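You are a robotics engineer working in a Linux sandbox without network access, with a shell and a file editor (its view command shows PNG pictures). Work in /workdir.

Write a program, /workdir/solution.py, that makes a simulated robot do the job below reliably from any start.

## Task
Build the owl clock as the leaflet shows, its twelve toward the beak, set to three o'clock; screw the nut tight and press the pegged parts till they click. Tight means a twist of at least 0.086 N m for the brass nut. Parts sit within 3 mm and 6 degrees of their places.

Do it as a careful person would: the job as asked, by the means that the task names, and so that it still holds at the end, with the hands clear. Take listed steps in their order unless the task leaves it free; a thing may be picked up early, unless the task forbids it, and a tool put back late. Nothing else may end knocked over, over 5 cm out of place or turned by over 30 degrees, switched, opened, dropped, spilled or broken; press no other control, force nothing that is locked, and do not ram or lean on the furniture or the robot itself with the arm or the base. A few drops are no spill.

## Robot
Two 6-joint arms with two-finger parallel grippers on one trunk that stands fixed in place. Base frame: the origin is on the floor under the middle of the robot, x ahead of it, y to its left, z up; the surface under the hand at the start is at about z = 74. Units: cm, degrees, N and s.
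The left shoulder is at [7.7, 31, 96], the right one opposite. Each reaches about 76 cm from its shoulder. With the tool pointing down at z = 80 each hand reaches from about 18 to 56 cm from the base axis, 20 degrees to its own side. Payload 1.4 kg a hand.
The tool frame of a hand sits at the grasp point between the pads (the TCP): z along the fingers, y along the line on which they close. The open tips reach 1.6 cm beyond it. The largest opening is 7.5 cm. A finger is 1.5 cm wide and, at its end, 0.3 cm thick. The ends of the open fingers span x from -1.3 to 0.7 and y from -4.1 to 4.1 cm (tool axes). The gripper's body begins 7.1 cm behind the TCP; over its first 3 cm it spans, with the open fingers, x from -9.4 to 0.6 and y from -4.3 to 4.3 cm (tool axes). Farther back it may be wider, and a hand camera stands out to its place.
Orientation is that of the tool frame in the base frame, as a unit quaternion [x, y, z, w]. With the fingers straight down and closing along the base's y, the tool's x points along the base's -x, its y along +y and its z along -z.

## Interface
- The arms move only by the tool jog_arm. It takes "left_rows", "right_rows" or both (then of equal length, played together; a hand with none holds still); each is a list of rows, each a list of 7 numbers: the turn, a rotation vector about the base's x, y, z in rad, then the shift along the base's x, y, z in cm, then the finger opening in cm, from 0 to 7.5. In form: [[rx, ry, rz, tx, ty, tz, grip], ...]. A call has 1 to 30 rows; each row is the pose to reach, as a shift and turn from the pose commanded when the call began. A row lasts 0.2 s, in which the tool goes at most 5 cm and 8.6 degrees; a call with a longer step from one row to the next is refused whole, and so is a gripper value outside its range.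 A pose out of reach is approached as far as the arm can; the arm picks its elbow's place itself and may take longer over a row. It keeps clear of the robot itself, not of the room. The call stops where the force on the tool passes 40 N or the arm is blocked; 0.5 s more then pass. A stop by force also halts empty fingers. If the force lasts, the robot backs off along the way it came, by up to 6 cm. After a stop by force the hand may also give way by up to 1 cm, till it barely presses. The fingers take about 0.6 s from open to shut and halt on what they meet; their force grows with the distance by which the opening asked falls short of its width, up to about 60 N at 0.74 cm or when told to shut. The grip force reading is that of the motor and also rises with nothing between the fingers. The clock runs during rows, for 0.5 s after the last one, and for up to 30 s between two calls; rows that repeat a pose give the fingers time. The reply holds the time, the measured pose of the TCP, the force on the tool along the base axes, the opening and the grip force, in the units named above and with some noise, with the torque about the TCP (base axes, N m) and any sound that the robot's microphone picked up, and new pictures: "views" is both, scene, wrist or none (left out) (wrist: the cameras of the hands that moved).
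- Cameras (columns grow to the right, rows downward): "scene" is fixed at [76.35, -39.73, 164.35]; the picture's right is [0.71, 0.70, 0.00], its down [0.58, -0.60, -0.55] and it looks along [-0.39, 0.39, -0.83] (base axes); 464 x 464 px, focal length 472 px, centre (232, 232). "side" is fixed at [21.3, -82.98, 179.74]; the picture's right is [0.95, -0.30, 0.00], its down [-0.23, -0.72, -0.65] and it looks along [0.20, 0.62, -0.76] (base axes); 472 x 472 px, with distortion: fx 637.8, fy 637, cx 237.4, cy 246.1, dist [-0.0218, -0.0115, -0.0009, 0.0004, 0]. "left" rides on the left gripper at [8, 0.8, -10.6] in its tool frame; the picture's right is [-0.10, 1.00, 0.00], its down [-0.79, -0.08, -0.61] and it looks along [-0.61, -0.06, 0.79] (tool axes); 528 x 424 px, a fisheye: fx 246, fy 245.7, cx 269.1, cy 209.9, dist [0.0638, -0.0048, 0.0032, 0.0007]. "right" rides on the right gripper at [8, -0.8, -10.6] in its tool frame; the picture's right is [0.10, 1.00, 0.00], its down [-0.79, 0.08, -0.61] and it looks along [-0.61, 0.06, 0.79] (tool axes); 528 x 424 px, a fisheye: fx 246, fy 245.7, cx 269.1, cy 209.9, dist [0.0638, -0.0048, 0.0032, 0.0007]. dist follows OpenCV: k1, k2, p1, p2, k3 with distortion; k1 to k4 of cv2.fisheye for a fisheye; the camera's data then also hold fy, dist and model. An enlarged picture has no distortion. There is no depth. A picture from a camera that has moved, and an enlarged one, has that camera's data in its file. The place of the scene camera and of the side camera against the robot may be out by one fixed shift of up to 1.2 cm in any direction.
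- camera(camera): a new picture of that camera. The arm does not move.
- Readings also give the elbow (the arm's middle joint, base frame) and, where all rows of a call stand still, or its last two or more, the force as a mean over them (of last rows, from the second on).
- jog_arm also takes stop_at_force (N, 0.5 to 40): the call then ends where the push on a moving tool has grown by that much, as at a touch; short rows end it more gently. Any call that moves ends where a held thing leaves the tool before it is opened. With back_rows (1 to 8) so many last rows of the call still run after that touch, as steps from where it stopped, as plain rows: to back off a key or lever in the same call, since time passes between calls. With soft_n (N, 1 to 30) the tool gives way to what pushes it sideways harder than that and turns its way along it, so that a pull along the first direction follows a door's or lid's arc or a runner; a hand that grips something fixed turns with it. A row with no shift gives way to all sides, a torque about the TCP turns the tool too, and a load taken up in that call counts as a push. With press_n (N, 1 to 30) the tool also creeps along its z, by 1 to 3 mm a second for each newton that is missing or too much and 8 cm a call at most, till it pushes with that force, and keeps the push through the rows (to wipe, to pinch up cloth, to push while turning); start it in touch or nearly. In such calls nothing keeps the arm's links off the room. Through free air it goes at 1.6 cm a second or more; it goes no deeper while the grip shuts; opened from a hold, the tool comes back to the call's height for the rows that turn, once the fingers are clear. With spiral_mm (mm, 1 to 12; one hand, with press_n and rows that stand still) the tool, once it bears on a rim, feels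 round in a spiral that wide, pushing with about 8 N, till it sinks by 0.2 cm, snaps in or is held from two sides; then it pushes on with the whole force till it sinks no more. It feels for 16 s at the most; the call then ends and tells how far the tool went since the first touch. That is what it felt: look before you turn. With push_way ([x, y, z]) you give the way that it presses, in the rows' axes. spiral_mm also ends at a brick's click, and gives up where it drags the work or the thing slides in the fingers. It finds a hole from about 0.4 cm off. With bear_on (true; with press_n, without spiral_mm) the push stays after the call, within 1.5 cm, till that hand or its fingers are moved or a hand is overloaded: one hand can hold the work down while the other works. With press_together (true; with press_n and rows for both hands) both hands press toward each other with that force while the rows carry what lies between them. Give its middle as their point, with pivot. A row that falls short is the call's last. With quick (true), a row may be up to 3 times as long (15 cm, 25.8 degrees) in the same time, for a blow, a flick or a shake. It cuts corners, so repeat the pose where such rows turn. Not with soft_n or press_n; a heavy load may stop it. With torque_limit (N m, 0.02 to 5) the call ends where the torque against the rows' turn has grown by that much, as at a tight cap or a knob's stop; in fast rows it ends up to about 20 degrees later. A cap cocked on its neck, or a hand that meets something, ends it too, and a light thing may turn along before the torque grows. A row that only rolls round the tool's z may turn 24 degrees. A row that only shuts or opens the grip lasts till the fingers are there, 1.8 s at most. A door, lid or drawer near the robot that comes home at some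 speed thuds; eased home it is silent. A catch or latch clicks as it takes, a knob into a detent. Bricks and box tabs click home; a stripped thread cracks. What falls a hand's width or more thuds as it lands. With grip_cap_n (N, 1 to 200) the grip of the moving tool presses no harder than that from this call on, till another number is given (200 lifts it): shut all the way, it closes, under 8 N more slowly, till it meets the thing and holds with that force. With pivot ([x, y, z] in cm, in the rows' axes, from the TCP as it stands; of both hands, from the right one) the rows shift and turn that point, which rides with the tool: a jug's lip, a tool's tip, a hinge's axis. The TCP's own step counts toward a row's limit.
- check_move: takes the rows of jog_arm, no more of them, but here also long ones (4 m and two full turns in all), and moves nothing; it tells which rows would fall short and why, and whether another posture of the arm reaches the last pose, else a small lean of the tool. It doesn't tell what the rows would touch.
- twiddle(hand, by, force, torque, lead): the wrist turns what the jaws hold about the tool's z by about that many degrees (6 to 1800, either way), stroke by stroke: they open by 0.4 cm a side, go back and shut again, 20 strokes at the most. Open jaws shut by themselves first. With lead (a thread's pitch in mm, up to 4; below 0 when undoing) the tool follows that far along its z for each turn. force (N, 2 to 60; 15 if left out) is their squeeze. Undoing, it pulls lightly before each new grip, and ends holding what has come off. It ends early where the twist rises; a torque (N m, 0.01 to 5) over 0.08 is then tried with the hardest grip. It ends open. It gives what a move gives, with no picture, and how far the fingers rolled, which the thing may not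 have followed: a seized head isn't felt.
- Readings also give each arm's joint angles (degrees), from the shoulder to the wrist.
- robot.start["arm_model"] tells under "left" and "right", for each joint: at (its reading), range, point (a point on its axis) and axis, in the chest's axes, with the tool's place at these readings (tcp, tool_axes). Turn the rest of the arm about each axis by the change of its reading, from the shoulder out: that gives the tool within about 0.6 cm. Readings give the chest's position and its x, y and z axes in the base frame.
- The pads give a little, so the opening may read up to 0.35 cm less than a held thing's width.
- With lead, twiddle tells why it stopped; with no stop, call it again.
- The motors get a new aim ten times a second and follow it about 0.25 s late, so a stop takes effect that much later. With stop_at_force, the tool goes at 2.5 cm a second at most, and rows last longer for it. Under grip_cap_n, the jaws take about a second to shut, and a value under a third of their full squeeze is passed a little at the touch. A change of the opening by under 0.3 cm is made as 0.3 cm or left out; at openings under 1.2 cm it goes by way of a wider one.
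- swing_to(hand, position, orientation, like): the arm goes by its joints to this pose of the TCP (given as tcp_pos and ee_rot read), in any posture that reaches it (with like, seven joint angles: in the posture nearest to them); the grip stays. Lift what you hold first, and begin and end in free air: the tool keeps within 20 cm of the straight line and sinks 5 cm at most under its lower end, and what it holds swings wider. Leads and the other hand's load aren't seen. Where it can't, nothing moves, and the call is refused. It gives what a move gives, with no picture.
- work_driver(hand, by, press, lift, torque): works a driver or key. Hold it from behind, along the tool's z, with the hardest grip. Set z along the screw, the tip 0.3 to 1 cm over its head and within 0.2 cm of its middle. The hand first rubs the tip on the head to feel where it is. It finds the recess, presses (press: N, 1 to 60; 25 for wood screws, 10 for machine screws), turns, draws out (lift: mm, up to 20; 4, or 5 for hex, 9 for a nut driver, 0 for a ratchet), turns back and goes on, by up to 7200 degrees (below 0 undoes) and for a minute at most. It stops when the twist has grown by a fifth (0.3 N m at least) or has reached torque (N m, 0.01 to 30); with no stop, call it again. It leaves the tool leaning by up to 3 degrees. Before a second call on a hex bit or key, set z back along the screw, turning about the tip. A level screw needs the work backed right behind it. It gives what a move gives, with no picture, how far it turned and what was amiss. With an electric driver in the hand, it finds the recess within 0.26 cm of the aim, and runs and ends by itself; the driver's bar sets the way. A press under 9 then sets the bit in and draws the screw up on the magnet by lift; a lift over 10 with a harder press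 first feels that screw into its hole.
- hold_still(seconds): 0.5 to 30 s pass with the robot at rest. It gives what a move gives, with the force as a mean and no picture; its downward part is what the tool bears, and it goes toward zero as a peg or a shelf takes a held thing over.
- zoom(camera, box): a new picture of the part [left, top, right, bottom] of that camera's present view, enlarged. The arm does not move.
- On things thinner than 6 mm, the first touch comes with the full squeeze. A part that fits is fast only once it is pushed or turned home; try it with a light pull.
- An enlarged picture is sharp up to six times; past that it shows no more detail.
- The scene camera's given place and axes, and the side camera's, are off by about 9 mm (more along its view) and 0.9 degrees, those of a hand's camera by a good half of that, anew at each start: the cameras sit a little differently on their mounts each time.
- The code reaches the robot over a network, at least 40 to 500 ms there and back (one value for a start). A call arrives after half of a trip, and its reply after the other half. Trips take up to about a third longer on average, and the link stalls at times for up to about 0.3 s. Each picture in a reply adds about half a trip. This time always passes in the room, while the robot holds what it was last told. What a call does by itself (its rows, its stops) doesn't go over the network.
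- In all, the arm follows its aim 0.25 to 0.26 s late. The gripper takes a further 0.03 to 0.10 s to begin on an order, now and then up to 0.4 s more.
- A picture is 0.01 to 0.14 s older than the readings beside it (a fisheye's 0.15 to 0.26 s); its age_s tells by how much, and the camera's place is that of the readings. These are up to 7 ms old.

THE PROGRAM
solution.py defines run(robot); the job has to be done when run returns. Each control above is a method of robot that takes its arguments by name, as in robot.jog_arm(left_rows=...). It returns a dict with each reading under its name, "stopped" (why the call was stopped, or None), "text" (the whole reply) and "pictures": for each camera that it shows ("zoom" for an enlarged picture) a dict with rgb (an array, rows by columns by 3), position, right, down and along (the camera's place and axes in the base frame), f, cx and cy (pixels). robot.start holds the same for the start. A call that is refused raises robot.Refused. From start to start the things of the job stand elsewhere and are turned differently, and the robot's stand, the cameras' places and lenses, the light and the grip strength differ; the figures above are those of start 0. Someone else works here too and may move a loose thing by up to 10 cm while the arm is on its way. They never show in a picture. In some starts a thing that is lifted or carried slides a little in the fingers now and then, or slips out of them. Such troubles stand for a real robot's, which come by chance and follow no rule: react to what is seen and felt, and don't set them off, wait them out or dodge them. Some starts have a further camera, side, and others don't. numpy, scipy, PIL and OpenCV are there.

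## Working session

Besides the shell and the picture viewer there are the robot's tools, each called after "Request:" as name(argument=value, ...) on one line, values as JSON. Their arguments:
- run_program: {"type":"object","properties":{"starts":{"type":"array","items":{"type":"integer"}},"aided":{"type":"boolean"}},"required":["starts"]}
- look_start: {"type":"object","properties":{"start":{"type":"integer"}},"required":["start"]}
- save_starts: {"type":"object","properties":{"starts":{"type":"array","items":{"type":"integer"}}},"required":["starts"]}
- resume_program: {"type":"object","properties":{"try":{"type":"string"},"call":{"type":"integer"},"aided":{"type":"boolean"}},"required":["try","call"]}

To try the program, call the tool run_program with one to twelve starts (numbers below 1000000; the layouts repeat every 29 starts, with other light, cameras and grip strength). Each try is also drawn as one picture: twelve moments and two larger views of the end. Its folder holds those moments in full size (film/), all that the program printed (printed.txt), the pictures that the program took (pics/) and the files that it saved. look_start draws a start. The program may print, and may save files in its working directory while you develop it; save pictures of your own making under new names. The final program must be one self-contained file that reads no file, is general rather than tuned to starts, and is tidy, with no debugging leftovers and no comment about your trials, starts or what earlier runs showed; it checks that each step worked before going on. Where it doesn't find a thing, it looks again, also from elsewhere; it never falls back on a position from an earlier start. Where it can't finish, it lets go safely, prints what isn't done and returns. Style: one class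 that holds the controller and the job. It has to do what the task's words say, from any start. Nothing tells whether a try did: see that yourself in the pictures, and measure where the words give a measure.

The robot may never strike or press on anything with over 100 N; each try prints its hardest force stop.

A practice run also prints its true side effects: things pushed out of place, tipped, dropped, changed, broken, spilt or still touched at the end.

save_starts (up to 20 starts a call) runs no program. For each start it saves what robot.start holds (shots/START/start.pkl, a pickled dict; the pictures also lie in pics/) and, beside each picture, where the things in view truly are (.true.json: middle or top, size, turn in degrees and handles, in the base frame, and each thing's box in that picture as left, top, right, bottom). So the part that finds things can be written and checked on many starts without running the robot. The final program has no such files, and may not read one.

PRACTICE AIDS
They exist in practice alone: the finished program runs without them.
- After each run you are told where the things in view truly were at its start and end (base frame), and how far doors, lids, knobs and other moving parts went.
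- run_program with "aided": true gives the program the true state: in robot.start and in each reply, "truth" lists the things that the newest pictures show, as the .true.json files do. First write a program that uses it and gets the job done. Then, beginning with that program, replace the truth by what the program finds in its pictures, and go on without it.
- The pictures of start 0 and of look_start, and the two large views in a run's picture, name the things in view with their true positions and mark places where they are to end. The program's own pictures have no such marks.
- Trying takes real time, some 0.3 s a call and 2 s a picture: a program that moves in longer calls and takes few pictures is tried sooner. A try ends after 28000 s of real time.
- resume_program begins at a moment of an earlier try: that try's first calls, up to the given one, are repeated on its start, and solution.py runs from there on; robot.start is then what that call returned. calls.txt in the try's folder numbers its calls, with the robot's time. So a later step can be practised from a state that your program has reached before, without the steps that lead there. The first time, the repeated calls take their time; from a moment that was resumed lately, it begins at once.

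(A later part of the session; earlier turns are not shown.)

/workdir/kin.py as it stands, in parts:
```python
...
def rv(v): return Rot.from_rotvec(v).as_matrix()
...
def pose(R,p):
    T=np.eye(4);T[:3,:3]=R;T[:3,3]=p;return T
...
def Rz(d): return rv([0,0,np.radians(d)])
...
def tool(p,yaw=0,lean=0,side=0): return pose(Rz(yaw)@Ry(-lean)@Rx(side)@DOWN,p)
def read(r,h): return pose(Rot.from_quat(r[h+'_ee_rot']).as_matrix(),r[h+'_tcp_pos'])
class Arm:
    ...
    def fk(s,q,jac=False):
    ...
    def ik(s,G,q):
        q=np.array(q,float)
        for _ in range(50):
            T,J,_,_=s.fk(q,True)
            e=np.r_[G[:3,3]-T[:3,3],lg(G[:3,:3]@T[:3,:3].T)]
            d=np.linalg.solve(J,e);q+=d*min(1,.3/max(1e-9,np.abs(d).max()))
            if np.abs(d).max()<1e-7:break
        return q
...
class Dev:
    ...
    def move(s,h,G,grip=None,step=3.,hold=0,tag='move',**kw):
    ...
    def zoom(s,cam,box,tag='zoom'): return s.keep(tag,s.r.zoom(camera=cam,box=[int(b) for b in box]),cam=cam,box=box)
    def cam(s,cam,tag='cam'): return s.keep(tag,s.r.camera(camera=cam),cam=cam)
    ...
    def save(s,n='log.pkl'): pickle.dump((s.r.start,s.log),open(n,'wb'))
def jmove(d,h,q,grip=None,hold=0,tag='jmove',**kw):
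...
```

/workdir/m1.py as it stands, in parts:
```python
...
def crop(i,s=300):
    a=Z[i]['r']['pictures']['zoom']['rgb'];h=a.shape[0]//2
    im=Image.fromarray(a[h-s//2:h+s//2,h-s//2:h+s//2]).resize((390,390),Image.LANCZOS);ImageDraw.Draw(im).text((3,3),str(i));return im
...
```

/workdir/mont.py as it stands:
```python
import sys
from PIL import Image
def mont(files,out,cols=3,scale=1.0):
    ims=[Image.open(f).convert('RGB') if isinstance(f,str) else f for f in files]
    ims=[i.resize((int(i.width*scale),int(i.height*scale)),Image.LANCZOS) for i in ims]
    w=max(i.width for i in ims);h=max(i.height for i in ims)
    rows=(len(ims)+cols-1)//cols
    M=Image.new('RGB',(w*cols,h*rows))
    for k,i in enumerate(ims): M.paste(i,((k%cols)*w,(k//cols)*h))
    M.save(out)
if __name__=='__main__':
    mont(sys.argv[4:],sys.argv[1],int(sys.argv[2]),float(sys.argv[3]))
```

View /workdir/tmp/a.png

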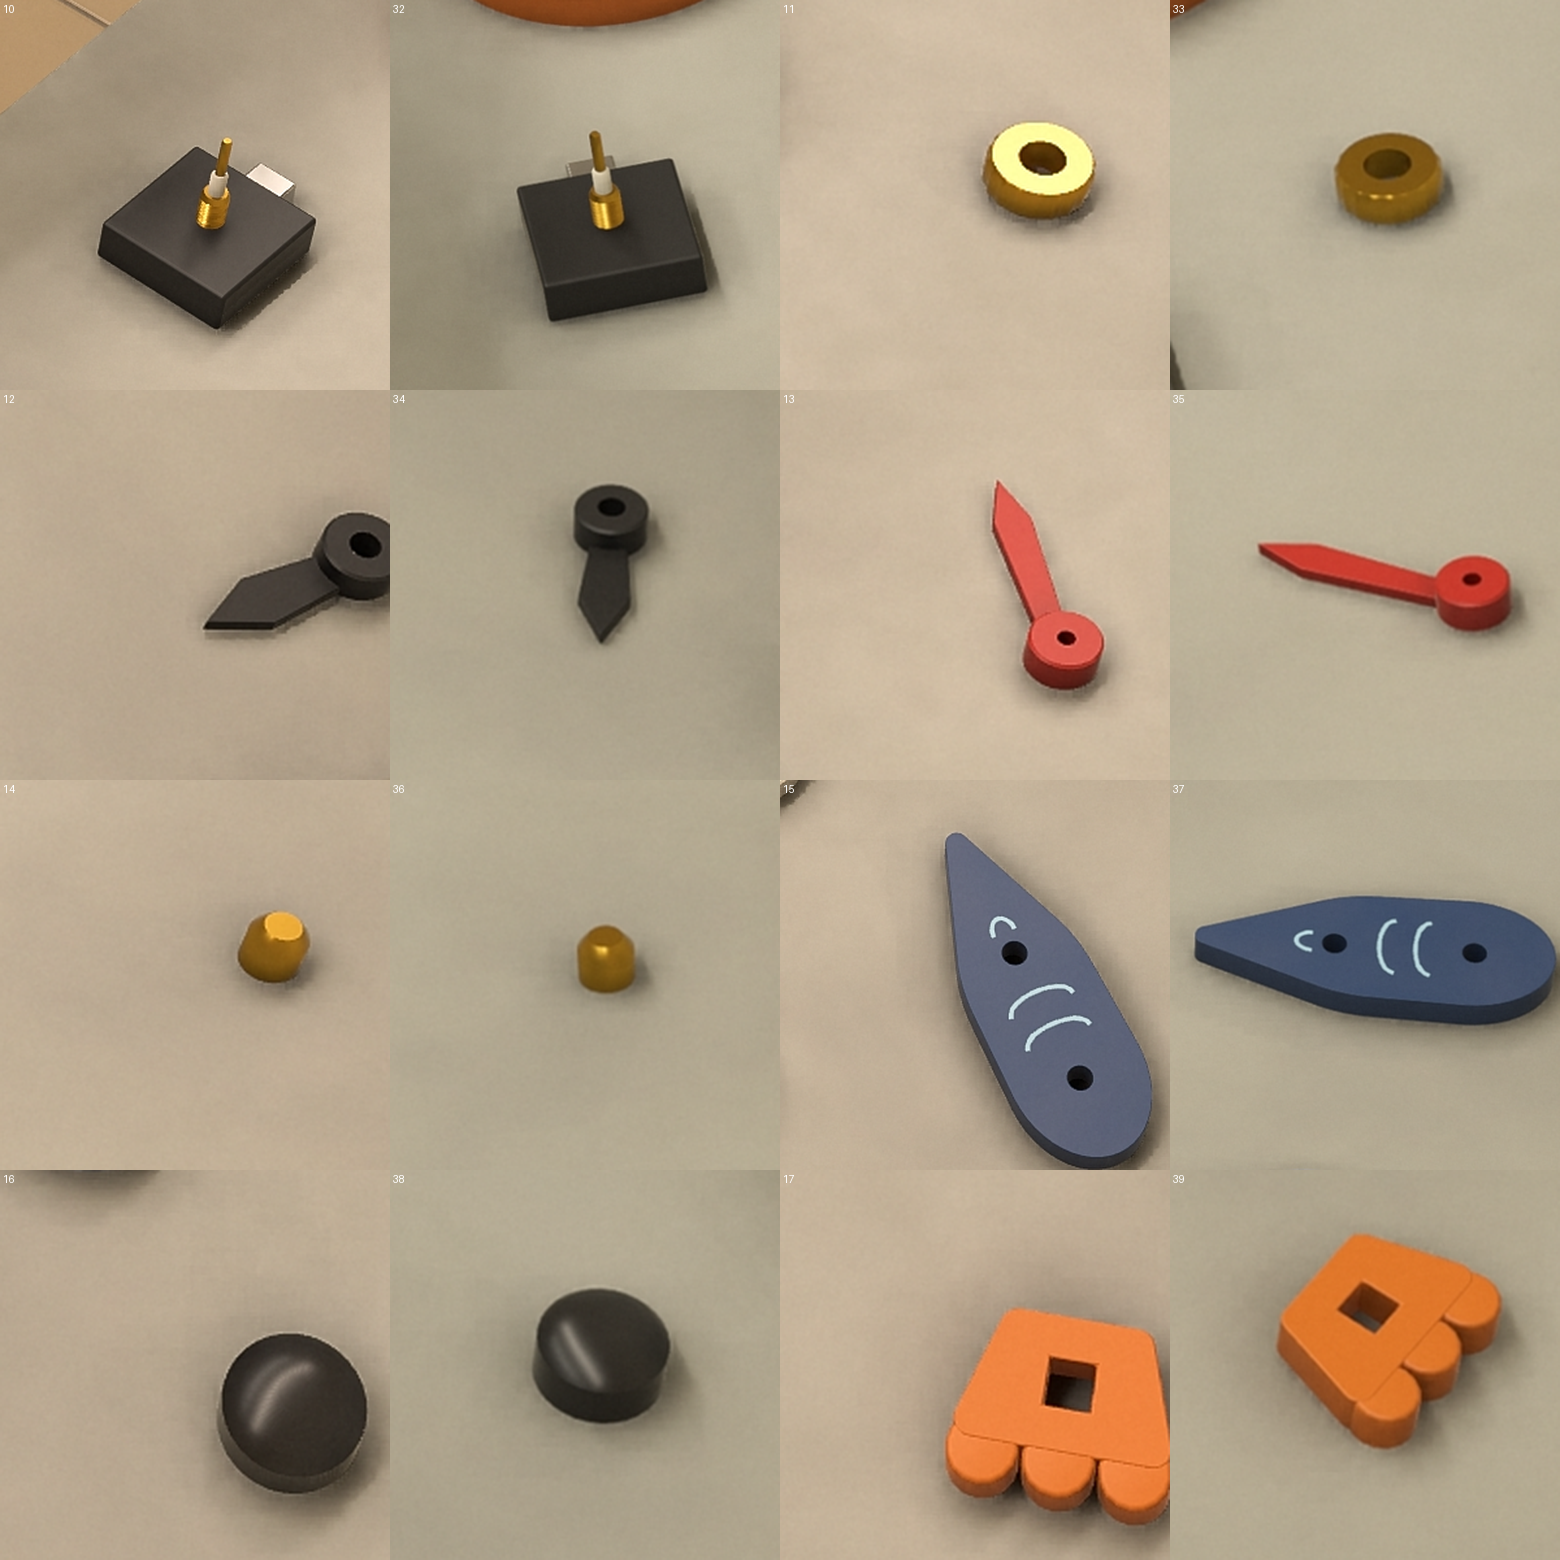

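```bash
cd /workdir; cat > m2.py <<'EOF'
from kin import *
import cv2
from scipy import ndimage as ni
from scipy.optimize import least_squares
from PIL import Image,ImageDraw
from mont import mont
st,log=pickle.load(open('runs/005_start0/log.pkl','rb'))
Z=[l for l in log if 'box' in l]
def P(i): return Z[i]['r']['pictures']['zoom']
def camT(p): return pose(Rot.from_matrix(np.array([p['right'],p['down'],p['along']]).T).as_matrix(),p['position'])
def proj(p,T,X):
    v=(np.array(X)-T[:3,3])@T[:3,:3];return np.stack([p['cx']+p['f']*v[...,0]/v[...,2],p['cy']+p['f']*v[...,1]/v[...,2]],-1)
def blob(i,u,f,r=70):
    a=P(i)['rgb'].astype(float);m=f(a);l,n=ni.label(m)
    best=None
    for k in range(1,n+1):
        yy,xx=np.nonzero(l==k)
        if len(yy)<40:continue
        c=np.array([xx.mean(),yy.mean()])+.5
        if best is None or np.linalg.norm(c-u)<np.linalg.norm(best-u):best=c
    return best
cams={}
for cam in('scene','side'):
    obs=[]
    for i,l in enumerate(Z):
        if l['cam']!=cam:continue
        t=l['t'];X=np.array(t['centre']);p=P(i);u=proj(p,camT(p),X)
        bg=np.median(p['rgb'].reshape(-1,3),0)
        if t['name']=='eye disc': X[2]=74.45;c=blob(i,u,lambda a:ni.binary_fill_holes(a.sum(2)>bg.sum()*1.18));X[2]=74.9
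        elif t['name']=='owl pupil': X[2]=74.6;c=blob(i,u,lambda a:ni.binary_fill_holes(a.sum(2)<bg.sum()*.5))
        elif t['name']=='brass nut': X[2]=74.4;c=blob(i,u,lambda a:ni.binary_fill_holes(a[...,2]<a[...,0]*.5))
        elif t['name']=='centre cap': X[2]=74.45;c=blob(i,u,lambda a:ni.binary_fill_holes(a[...,2]<a[...,0]*.5))
        elif t['name']=='clock face': X[2]=74.7;c=blob(i,u,lambda a:ni.binary_fill_holes((a[...,2]<a[...,0]*.5)&(a[...,1]<a[...,0]*.65)))
        else: continue
        obs.append((p,X,c,t['name']))
    T0=camT(obs[0][0])
    def TT(x): return pose(rv(x[:3])@T0[:3,:3],T0[:3,3]+x[3:])
    def res(x): return np.r_[np.concatenate([proj(p,TT(x),X)-c for p,X,c,_ in obs]),x[3:]*.5]
    s=least_squares(res,np.zeros(6),loss='soft_l1');print(cam,s.x,np.round(res(s.x),1),[o[3] for o in obs]);cams[cam]=TT(s.x)
pickle.dump(cams,open('tmp/cams.pkl','wb'))
def rect(i,c,yaw,z,w,h,res=.01):
    xs=np.arange(-w/2,w/2,res)+res/2;ys=-np.arange(-h/2,h/2,res)-res/2
    g=np.stack([*np.meshgrid(xs,ys),np.zeros((len(ys),len(xs)))],-1)@Rz(yaw).T+[c[0],c[1],z]
    u=proj(P(i),cams[Z[i]['cam']],g).astype('f4')-.5
    return cv2.remap(P(i)['rgb'],u[...,0],u[...,1],cv2.INTER_CUBIC)
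def grid(a,res=.01,st=.5):
    im=Image.fromarray(a).convert('RGBA');o=Image.new('RGBA',im.size);d=ImageDraw.Draw(o);w,h=im.size
    for k in range(-40,41):
        x=w/2+k*st/res;y=h/2-k*st/res;col=(0,255,0,150 if k%2==0 else 50)
        d.line([x,0,x,h],fill=col);d.line([0,y,w,y],fill=col)
        if k%2==0:d.text((x+2,0),f'{k*st:g}',fill=(255,0,255,255));d.text((0,y),f'{k*st:g}',fill=(255,0,255,255))
    return Image.alpha_composite(im,o).convert('RGB')
if __name__=='__main__':
    L=[]
    for i,z,w,h,dy in[(15,.9,11,5,90),(17,.9,5,5,0),(21,1.2,5,5,0),(12,.25,6,3,0),(13,.25,7,3,90)]:
        t=Z[i]['t'];L.append(grid(rect(i,t['centre'],t['yaw']+dy,74+z,w,h)))
    M=Image.new('RGB',(1620,1320));M.paste(L[0],(0,0));M.paste(L[1],(1110,0));M.paste(L[2],(1110,510));M.paste(L[3],(0,510));M.paste(L[4],(0,820));M.crop((0,0,1620,1120)).save('tmp/a.png')
EOF
python3 m2.py
```

```text
scene [-0.002  0.012 -0.011 -1.156  0.043 -2.012] [-1.9  0.  -0.2  0.2 -0.   0.4  1.8 -8.8  0.2  4.1 -0.3 -0.9  0.3  0.2 -0.6  0.  -1. ] ['clock face', 'eye disc', 'eye disc', 'brass nut', 'centre cap', 'owl pupil', 'owl pupil']
side [ 0.003 -0.002  0.005 -0.041 -0.561 -0.903] [-0.5 -3.  -0.7  0.6  0.4 -0.2 -0.2  1.3  1.7  0.7 -0.3 -0.2  0.3 -0.7 -0.  -0.3 -0.5] ['clock face', 'eye disc', 'eye disc', 'brass nut', 'centre cap', 'owl pupil', 'owl pupil']
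```

View /workdir/tmp/a.png

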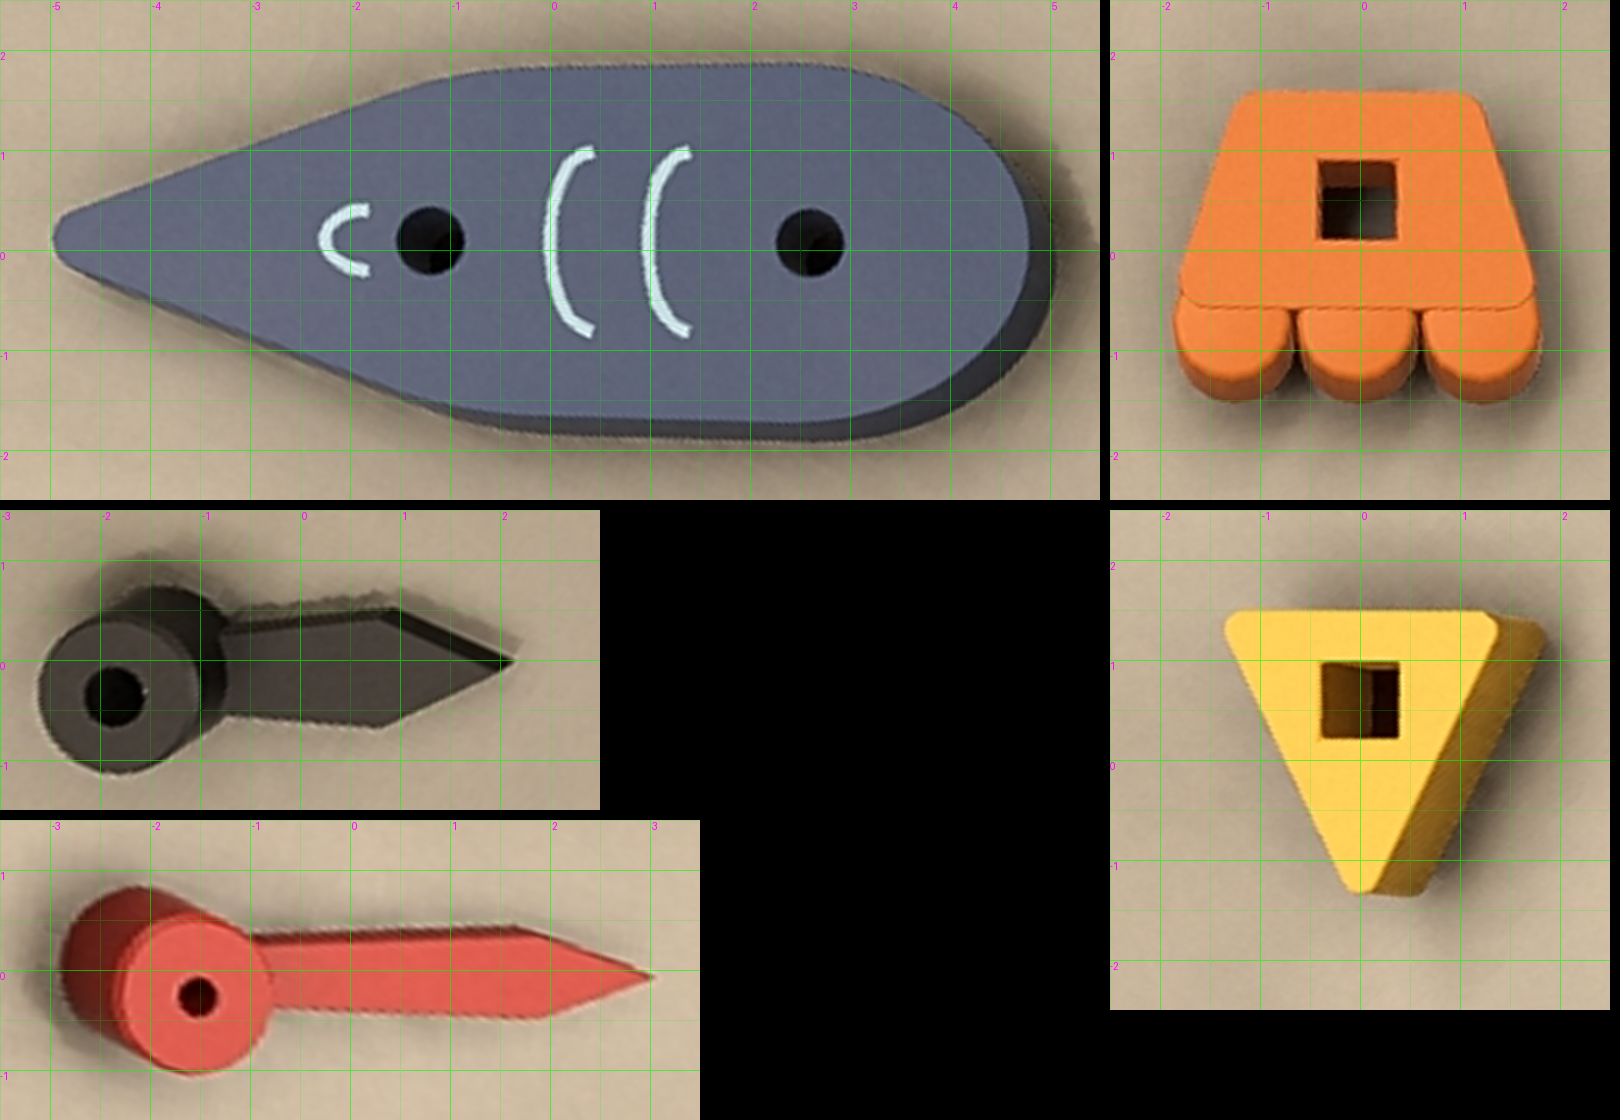

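```bash
cd /workdir; cat > m3.py <<'EOF'
from m2 import *
t=Z[0]['t']
L=[]
for base,z in((0,75.2),(22,75.2)):
    acc=0;W=0
    for i in range(base,base+7):
        a=rect(i,t['centre'],t['yaw'],z,26,31,.03).astype(float);m=(a.sum(2)>30)
        w=ni.distance_transform_edt(m)**2;acc=acc+a*w[...,None];W=W+w
    L.append(grid((acc/(W[...,None]+1e-6)).astype('u1'),.03,1))
mont(L,'tmp/a.png',2)
EOF
python3 m3.py >/dev/null
cat > solution.py <<'EOF'
import sys,os,time
sys.path.insert(0,'/workdir')
from kin import *
def proj(p,X):
    v=np.array(X)-p['position'];return np.array([p['cx']+p['f']*(v@p['right'])/(v@p['along']),p['cy']+p['f']*(v@p['down'])/(v@p['along'])])
def run(robot):
    d=Dev(robot);h='right';p=robot.start['pictures']['side']
    for G,g in((tool([42,-22,100],0,50),7.5),(tool([42,-22,100],0,50),0),(tool([38,-12,100],80,45),3),(tool([36,-22,90],0,0),3)):
        d.move(h,G,g,hold=4)
        for cam in('side','scene'):
            p=robot.start['pictures'][cam];T=read(d.last,h)
            u=proj(p,T[:3,3]-T[:3,2]*5);s=75 if cam=='side' else 70
            d.zoom(cam,[u[0]-s,u[1]-s,u[0]+s,u[1]+s])
        d.zoom(h,[170,100,370,300])
    d.save()
EOF
```

```text
(no output)
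```

View /workdir/tmp/a.png

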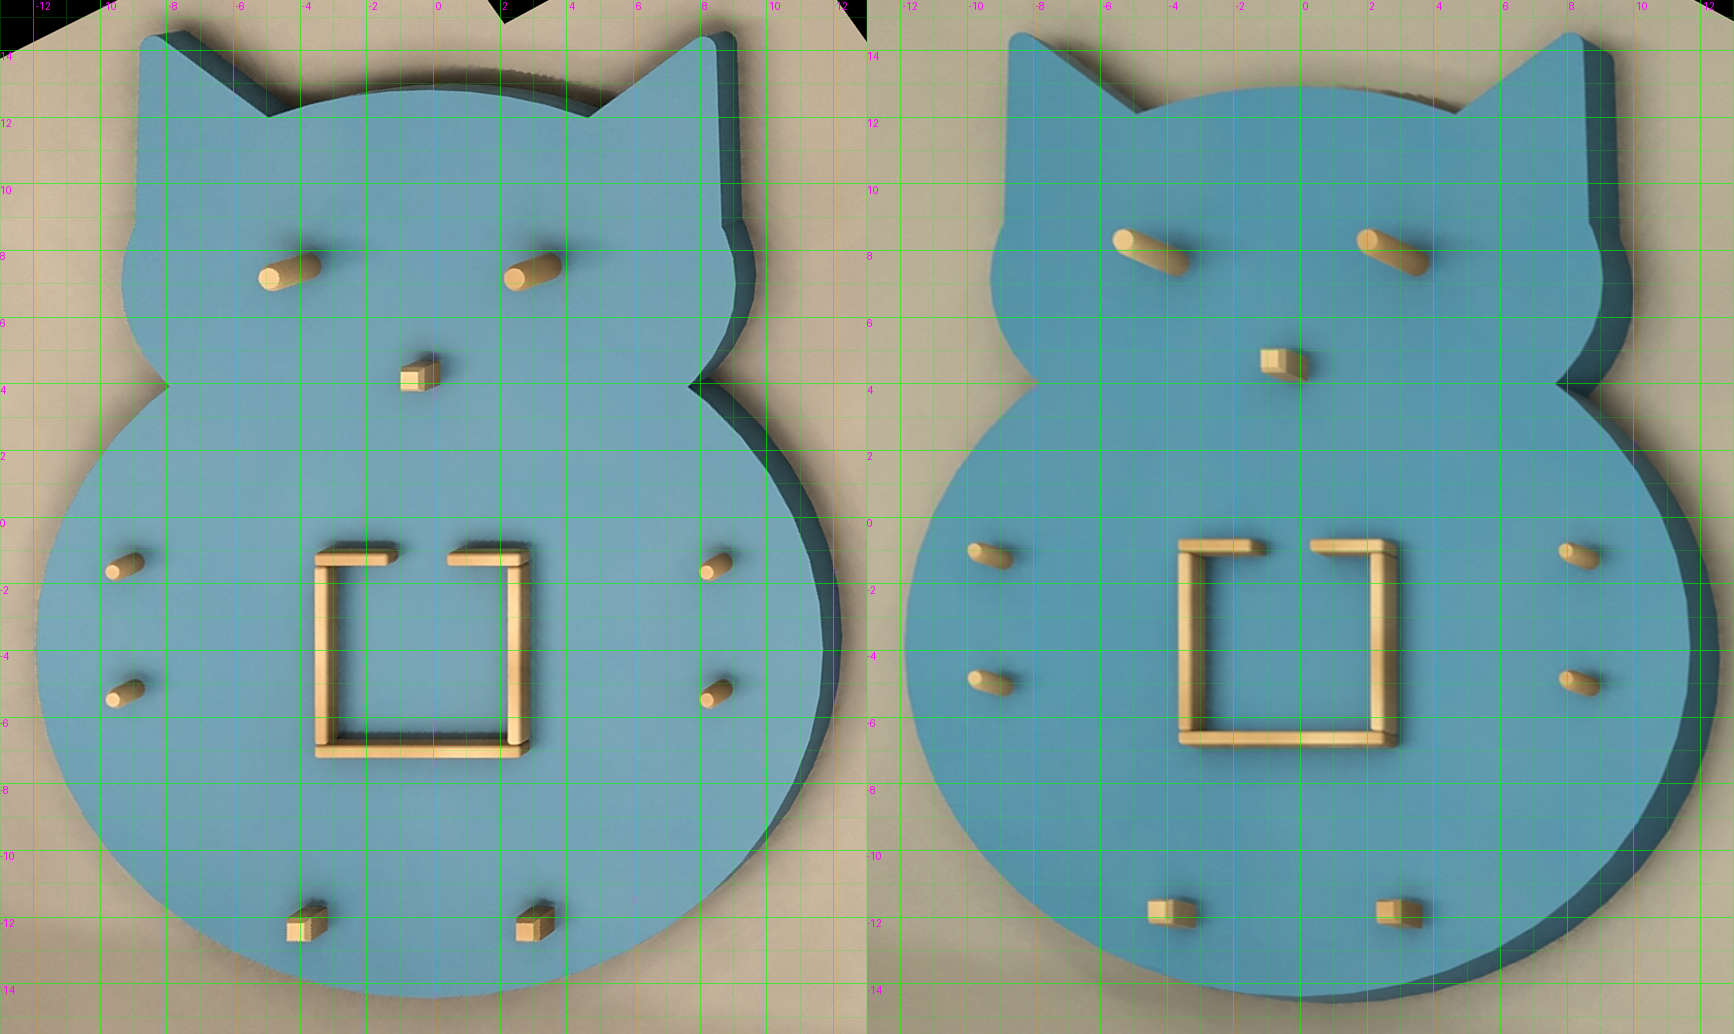

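Request:
run_program(starts=[0])

```text
start 0: the program ran to its end; ended at 16 s after 16 calls; force stops 0; side effects: none; picture: runs/006_start0/film.png
truly, at the start (base frame, cm): owl board middle [42.3, 11.5, 75.4], turned -82.0 degrees; clock face middle [35.6, 58.2, 74.7], turned -36.0 degrees; eye disc middle [43.1, -7.9, 74.4], turned 108.0 degrees; eye disc middle [34.0, -17.5, 74.4], turned -165.0 degrees; clock movement middle [32.5, 40.9, 76.6], turned -1.0 degrees; brass nut middle [41.3, 44.9, 74.4], turned 159.0 degrees; hour hand middle [64.0, 26.0, 74.4], turned -113.0 degrees; minute hand middle [41.4, 31.7, 74.4], turned 53.0 degrees; centre cap middle [53.8, 44.8, 74.5], turned -7.0 degrees; owl wing middle [54.6, -8.1, 74.4], turned -112.0 degrees; owl pupil middle [64.0, -11.4, 74.7], turned 104.0 degrees; owl foot middle [60.0, -19.7, 74.5], turned 34.0 degrees; owl wing middle [46.9, -17.6, 74.4], turned -60.0 degrees; owl pupil middle [63.0, 5.2, 74.7], turned -121.0 degrees; owl foot middle [53.1, -27.2, 74.5], turned -144.0 degrees; owl beak middle [38.1, -36.2, 74.6], turned 2.0 degrees
truly, at the end (base frame, cm): owl board middle [42.3, 11.5, 75.4], turned -82.0 degrees; clock face middle [35.6, 58.2, 74.7], turned -36.0 degrees; eye disc middle [43.1, -7.9, 74.4], turned 108.0 degrees; eye disc middle [34.0, -17.5, 74.4], turned -165.0 degrees; clock movement middle [32.5, 40.9, 76.6], turned -1.0 degrees; brass nut middle [41.3, 44.9, 74.4], turned 159.0 degrees; hour hand middle [64.0, 26.0, 74.4], turned -113.0 degrees; minute hand middle [41.4, 31.7, 74.4], turned 53.0 degrees; centre cap middle [53.8, 44.8, 74.5], turned -7.0 degrees; owl wing middle [54.6, -8.1, 74.4], turned -112.0 degrees; owl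 pupil middle [64.0, -11.4, 74.7], turned 104.0 degrees; owl foot middle [60.0, -19.7, 74.5], turned 34.0 degrees; owl wing middle [46.9, -17.6, 74.4], turned -60.0 degrees; owl pupil middle [63.0, 5.2, 74.7], turned -121.0 degrees; owl foot middle [53.1, -27.2, 74.5], turned -144.0 degrees; owl beak middle [38.1, -36.2, 74.6], turned 2.0 degrees
```

```bash
cd /workdir; python3 mont.py tmp/a.png 3 0.9 runs/006_start0/pics/*zoom.png; python3 - <<'EOF'
from kin import *
st,log=pickle.load(open('runs/006_start0/log.pkl','rb'))
for l in log:
    if l['tag']=='move': print(l['r']['right_finger_gap'],l['r']['right_gripper_force'],l['r']['right_tcp_pos'])
EOF
```

```text
7.5 0.1 [42.05, -21.4, 99.77]
0.0 40.8 [42.05, -21.52, 99.75]
3.0 0.1 [38.17, -12.48, 99.93]
3.0 0.0 [35.6, -21.62, 90.13]
```

View /workdir/tmp/a.png

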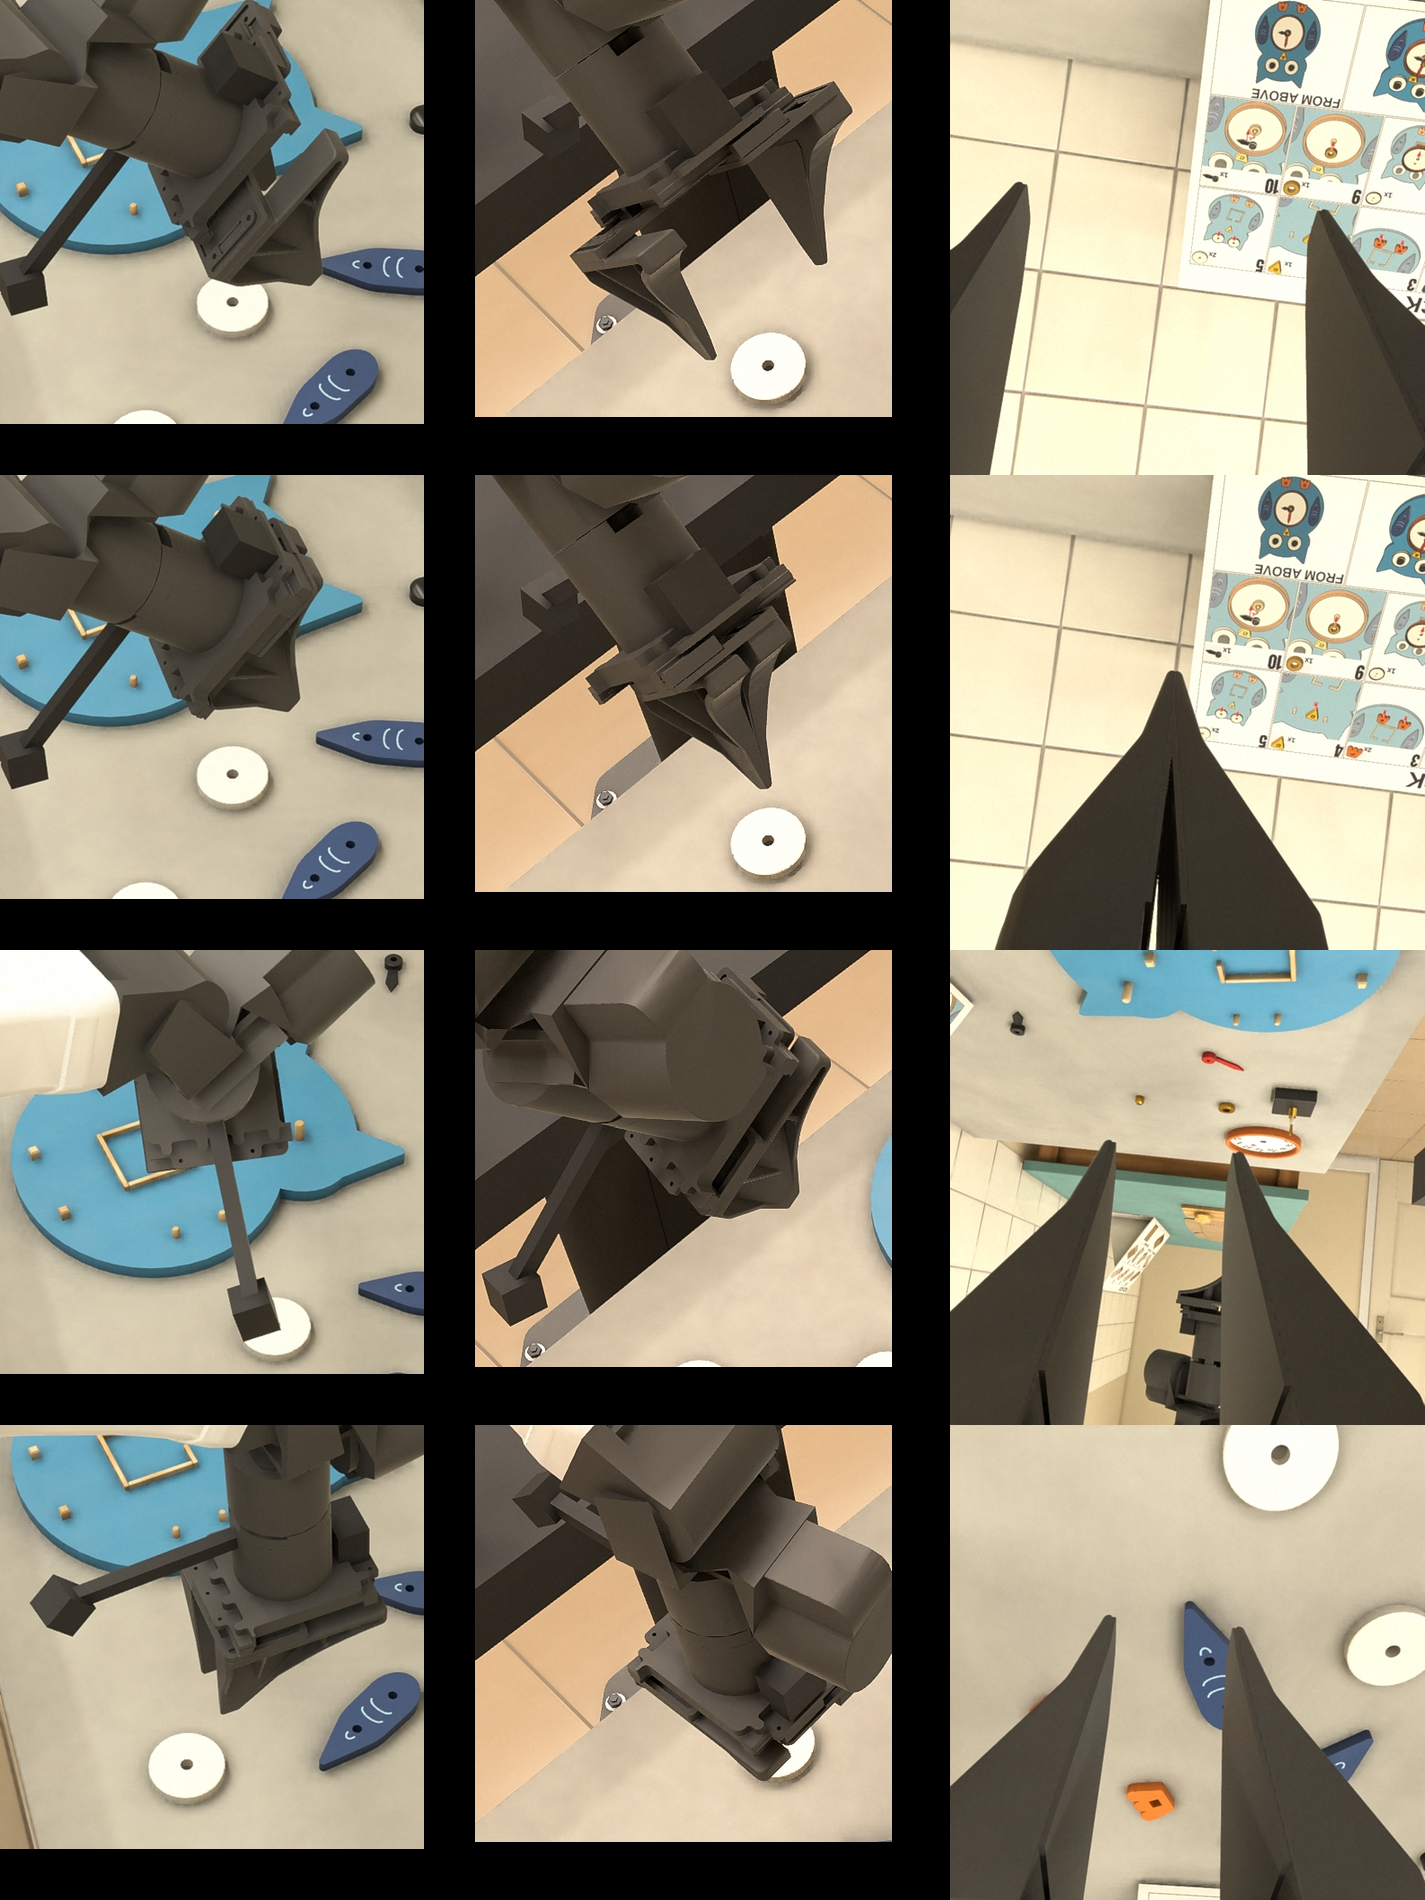

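```bash
cd /workdir
cat >> kin.py <<'EOF'
def fish(p,v):
    v=np.asarray(v,float);r=np.hypot(v[...,0],v[...,1])+1e-9;th=np.arctan2(r,v[...,2]);k=p['dist']
    td=th*(1+k[0]*th**2+k[1]*th**4+k[2]*th**6+k[3]*th**8)
    return np.stack([p['cx']+p['f']*td*v[...,0]/r,p['cy']+p['fy']*td*v[...,1]/r],-1)
def camT(p): return pose(Rot.from_matrix(np.array([p['right'],p['down'],p['along']]).T).as_matrix(),p['position'])
def reachable(A,G,q0=None,m=3):
    az=np.arctan2(G[1,3]-A.pt[0][1],G[0,3]-6)*A.ax[0][2]
    yaw=np.arctan2(-G[0,1],G[1,1])
    q=A.ik(G,[az,.7,1.4,1.,1.57,0]);q=(q+np.pi)%(2*np.pi)-np.pi
    ok=np.abs(A.fk(q)-G).max()<1e-3 and (q>A.rng[:,0]+np.radians(m)).all() and (q<A.rng[:,1]-np.radians(m)).all() and q[2]<np.radians(160)
    return q if ok else None
EOF
cat > solution.py <<'EOF'
import sys,os,time
sys.path.insert(0,'/workdir')
from kin import *
def run(robot):
    d=Dev(robot);rng=np.random.default_rng(1)
    truth=robot.start['truth']
    jmove(d,'right',np.radians([-30,20,85,75,90,0]))
    for h in('left','right'):
        A=Arm(robot.start,h)
        def go(G):
            q=reachable(A,G)
            if q is None:return False
            jmove(d,h,q,hold=2);return True
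        go(tool([40,40 if h=='left' else -30,92],0,0))
        for g in(7.5,5.5,3.5,2,1,0,7.5):
            d.move(h,d.cmd[h],g,hold=5);d.cam(h,'finger');d.zoom(h,[150,120,390,330],'finger')
        go(tool([36,15 if h=='left' else -5,92],0,0))
        b=[t for t in d.cam(h)['truth'] if t['name']=='owl board'][0]
        n=0
        while n<30:
            c=np.array(b['centre'])+[rng.uniform(-8,12),rng.uniform(-14,14),rng.uniform(7,16)]
            if not go(tool(c,rng.uniform(-130,130),rng.uniform(-15,25),rng.uniform(-10,10))):continue
            r=d.cam(h,'board');n+=1
            if n%3==0:d.zoom(h,[150,20,390,260],'board')
        jmove(d,h,np.radians([-30*0,20,85,75,90,0]),hold=2)
        for t in truth:
            if t['name']=='owl board' or (t['centre'][1]>20)!=(h=='left'):continue
            n=0
            for k in range(60):
                yaw=[-90,0,90][n]+rng.uniform(-30,30)*(1+k/10);lean=rng.uniform(-5,10+k/2)
                G=tool(np.array(t['centre'])*[1,1,0]+[0,0,83],yaw,lean)
                if not go(G):continue
                r=d.cam(h,'part');p=r['pictures'][h];T=camT(p)
                tt=min([x for x in r['truth'] if x['name']==t['name']] or [t],key=lambda x:np.linalg.norm(np.subtract(x['centre'],t['centre'])))
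                v=(np.array(tt['centre'])-T[:3,3])@T[:3,:3];u=fish(p,v);s=max(44,246*(max(t['size'])/2+2)/np.linalg.norm(v))
                try: d.zoom(h,np.clip([u[0]-s,u[1]-s,u[0]+s,u[1]+s],0,[528,424,528,424]),t['name']);d.log[-1]['t']=tt
                except Exception as e:print(e)
                n+=1
                if n==3:break
        jmove(d,h,np.radians([-30,20,85,75,90,0]),hold=2)
    d.save()
EOF
```

```text
(no output)
```

Request:
run_program(starts=[0], aided=true)

```text
start 0: the program ran to its end; ended at 443 s after 313 calls; force stops 0; side effects: none; picture: runs/007_start0/film.png
truly, at the start (base frame, cm): owl board middle [42.3, 11.5, 75.4], turned -82.0 degrees; clock face middle [35.6, 58.2, 74.7], turned -36.0 degrees; eye disc middle [43.1, -7.9, 74.4], turned 108.0 degrees; eye disc middle [34.0, -17.5, 74.4], turned -165.0 degrees; clock movement middle [32.5, 40.9, 76.6], turned -1.0 degrees; brass nut middle [41.3, 44.9, 74.4], turned 159.0 degrees; hour hand middle [64.0, 26.0, 74.4], turned -113.0 degrees; minute hand middle [41.4, 31.7, 74.4], turned 53.0 degrees; centre cap middle [53.8, 44.8, 74.5], turned -7.0 degrees; owl wing middle [54.6, -8.1, 74.4], turned -112.0 degrees; owl pupil middle [64.0, -11.4, 74.7], turned 104.0 degrees; owl foot middle [60.0, -19.7, 74.5], turned 34.0 degrees; owl wing middle [46.9, -17.6, 74.4], turned -60.0 degrees; owl pupil middle [63.0, 5.2, 74.7], turned -121.0 degrees; owl foot middle [53.1, -27.2, 74.5], turned -144.0 degrees; owl beak middle [38.1, -36.2, 74.6], turned 2.0 degrees
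truly, at the end (base frame, cm): owl board middle [42.3, 11.5, 75.4], turned -82.0 degrees; clock face middle [35.6, 58.2, 74.7], turned -36.0 degrees; eye disc middle [43.1, -7.9, 74.4], turned 108.0 degrees; eye disc middle [34.0, -17.5, 74.4], turned -165.0 degrees; clock movement middle [32.5, 40.9, 76.6], turned -1.0 degrees; brass nut middle [41.3, 44.9, 74.4], turned 159.0 degrees; hour hand middle [64.0, 26.0, 74.4], turned -113.0 degrees; minute hand middle [41.4, 31.7, 74.4], turned 53.0 degrees; centre cap middle [53.8, 44.8, 74.5], turned -7.0 degrees; owl wing middle [54.6, -8.1, 74.4], turned -112.0 degrees; owl pupil middle [64.0, -11.4, 74.7], turned 104.0 degrees; owl foot middle [60.0, -19.7, 74.5], turned 34.0 degrees; owl wing middle [46.9, -17.6, 74.4], turned -60.0 degrees; owl pupil middle [63.0, 5.2, 74.7], turned -121.0 degrees; owl foot middle [53.1, -27.2, 74.5], turned -144.0 degrees; owl beak middle [38.1, -36.2, 74.6], turned 2.0 degrees
```

```bash
cd /workdir; df -h . | tail -1; du -sh runs/007_start0; cat > m4.py <<'EOF'
from kin import *
from PIL import Image,ImageDraw
from mont import mont
st,log=pickle.load(open('runs/007_start0/log.pkl','rb'))
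Z=[l for l in log if 't' in l]
print([(i,l['cam'][0],l['tag']) for i,l in enumerate(Z)])
L=[]
for n in['clock movement','clock face','brass nut','centre cap','owl pupil','eye disc']:
    for l in [l for l in Z if l['tag']==n][:2]:
        L.append(Image.fromarray(l['r']['pictures']['zoom']['rgb']))
mont(L,'tmp/a.png',4,.75)
EOF
python3 m4.py
```

```text
/dev/vda        252G  1.7G   80G   3% /
197M	runs/007_start0
[(0, 'l', 'clock face'), (1, 'l', 'clock face'), (2, 'l', 'clock face'), (3, 'l', 'clock movement'), (4, 'l', 'clock movement'), (5, 'l', 'clock movement'), (6, 'l', 'brass nut'), (7, 'l', 'brass nut'), (8, 'l', 'brass nut'), (9, 'l', 'hour hand'), (10, 'l', 'hour hand'), (11, 'l', 'hour hand'), (12, 'l', 'minute hand'), (13, 'l', 'minute hand'), (14, 'l', 'minute hand'), (15, 'l', 'centre cap'), (16, 'l', 'centre cap'), (17, 'l', 'centre cap'), (18, 'r', 'eye disc'), (19, 'r', 'eye disc'), (20, 'r', 'eye disc'), (21, 'r', 'eye disc'), (22, 'r', 'eye disc'), (23, 'r', 'eye disc'), (24, 'r', 'owl wing'), (25, 'r', 'owl wing'), (26, 'r', 'owl wing'), (27, 'r', 'owl pupil'), (28, 'r', 'owl foot'), (29, 'r', 'owl foot'), (30, 'r', 'owl foot'), (31, 'r', 'owl wing'), (32, 'r', 'owl wing'), (33, 'r', 'owl wing'), (34, 'r', 'owl foot'), (35, 'r', 'owl foot'), (36, 'r', 'owl foot'), (37, 'r', 'owl beak'), (38, 'r', 'owl beak'), (39, 'r', 'owl beak')]
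```

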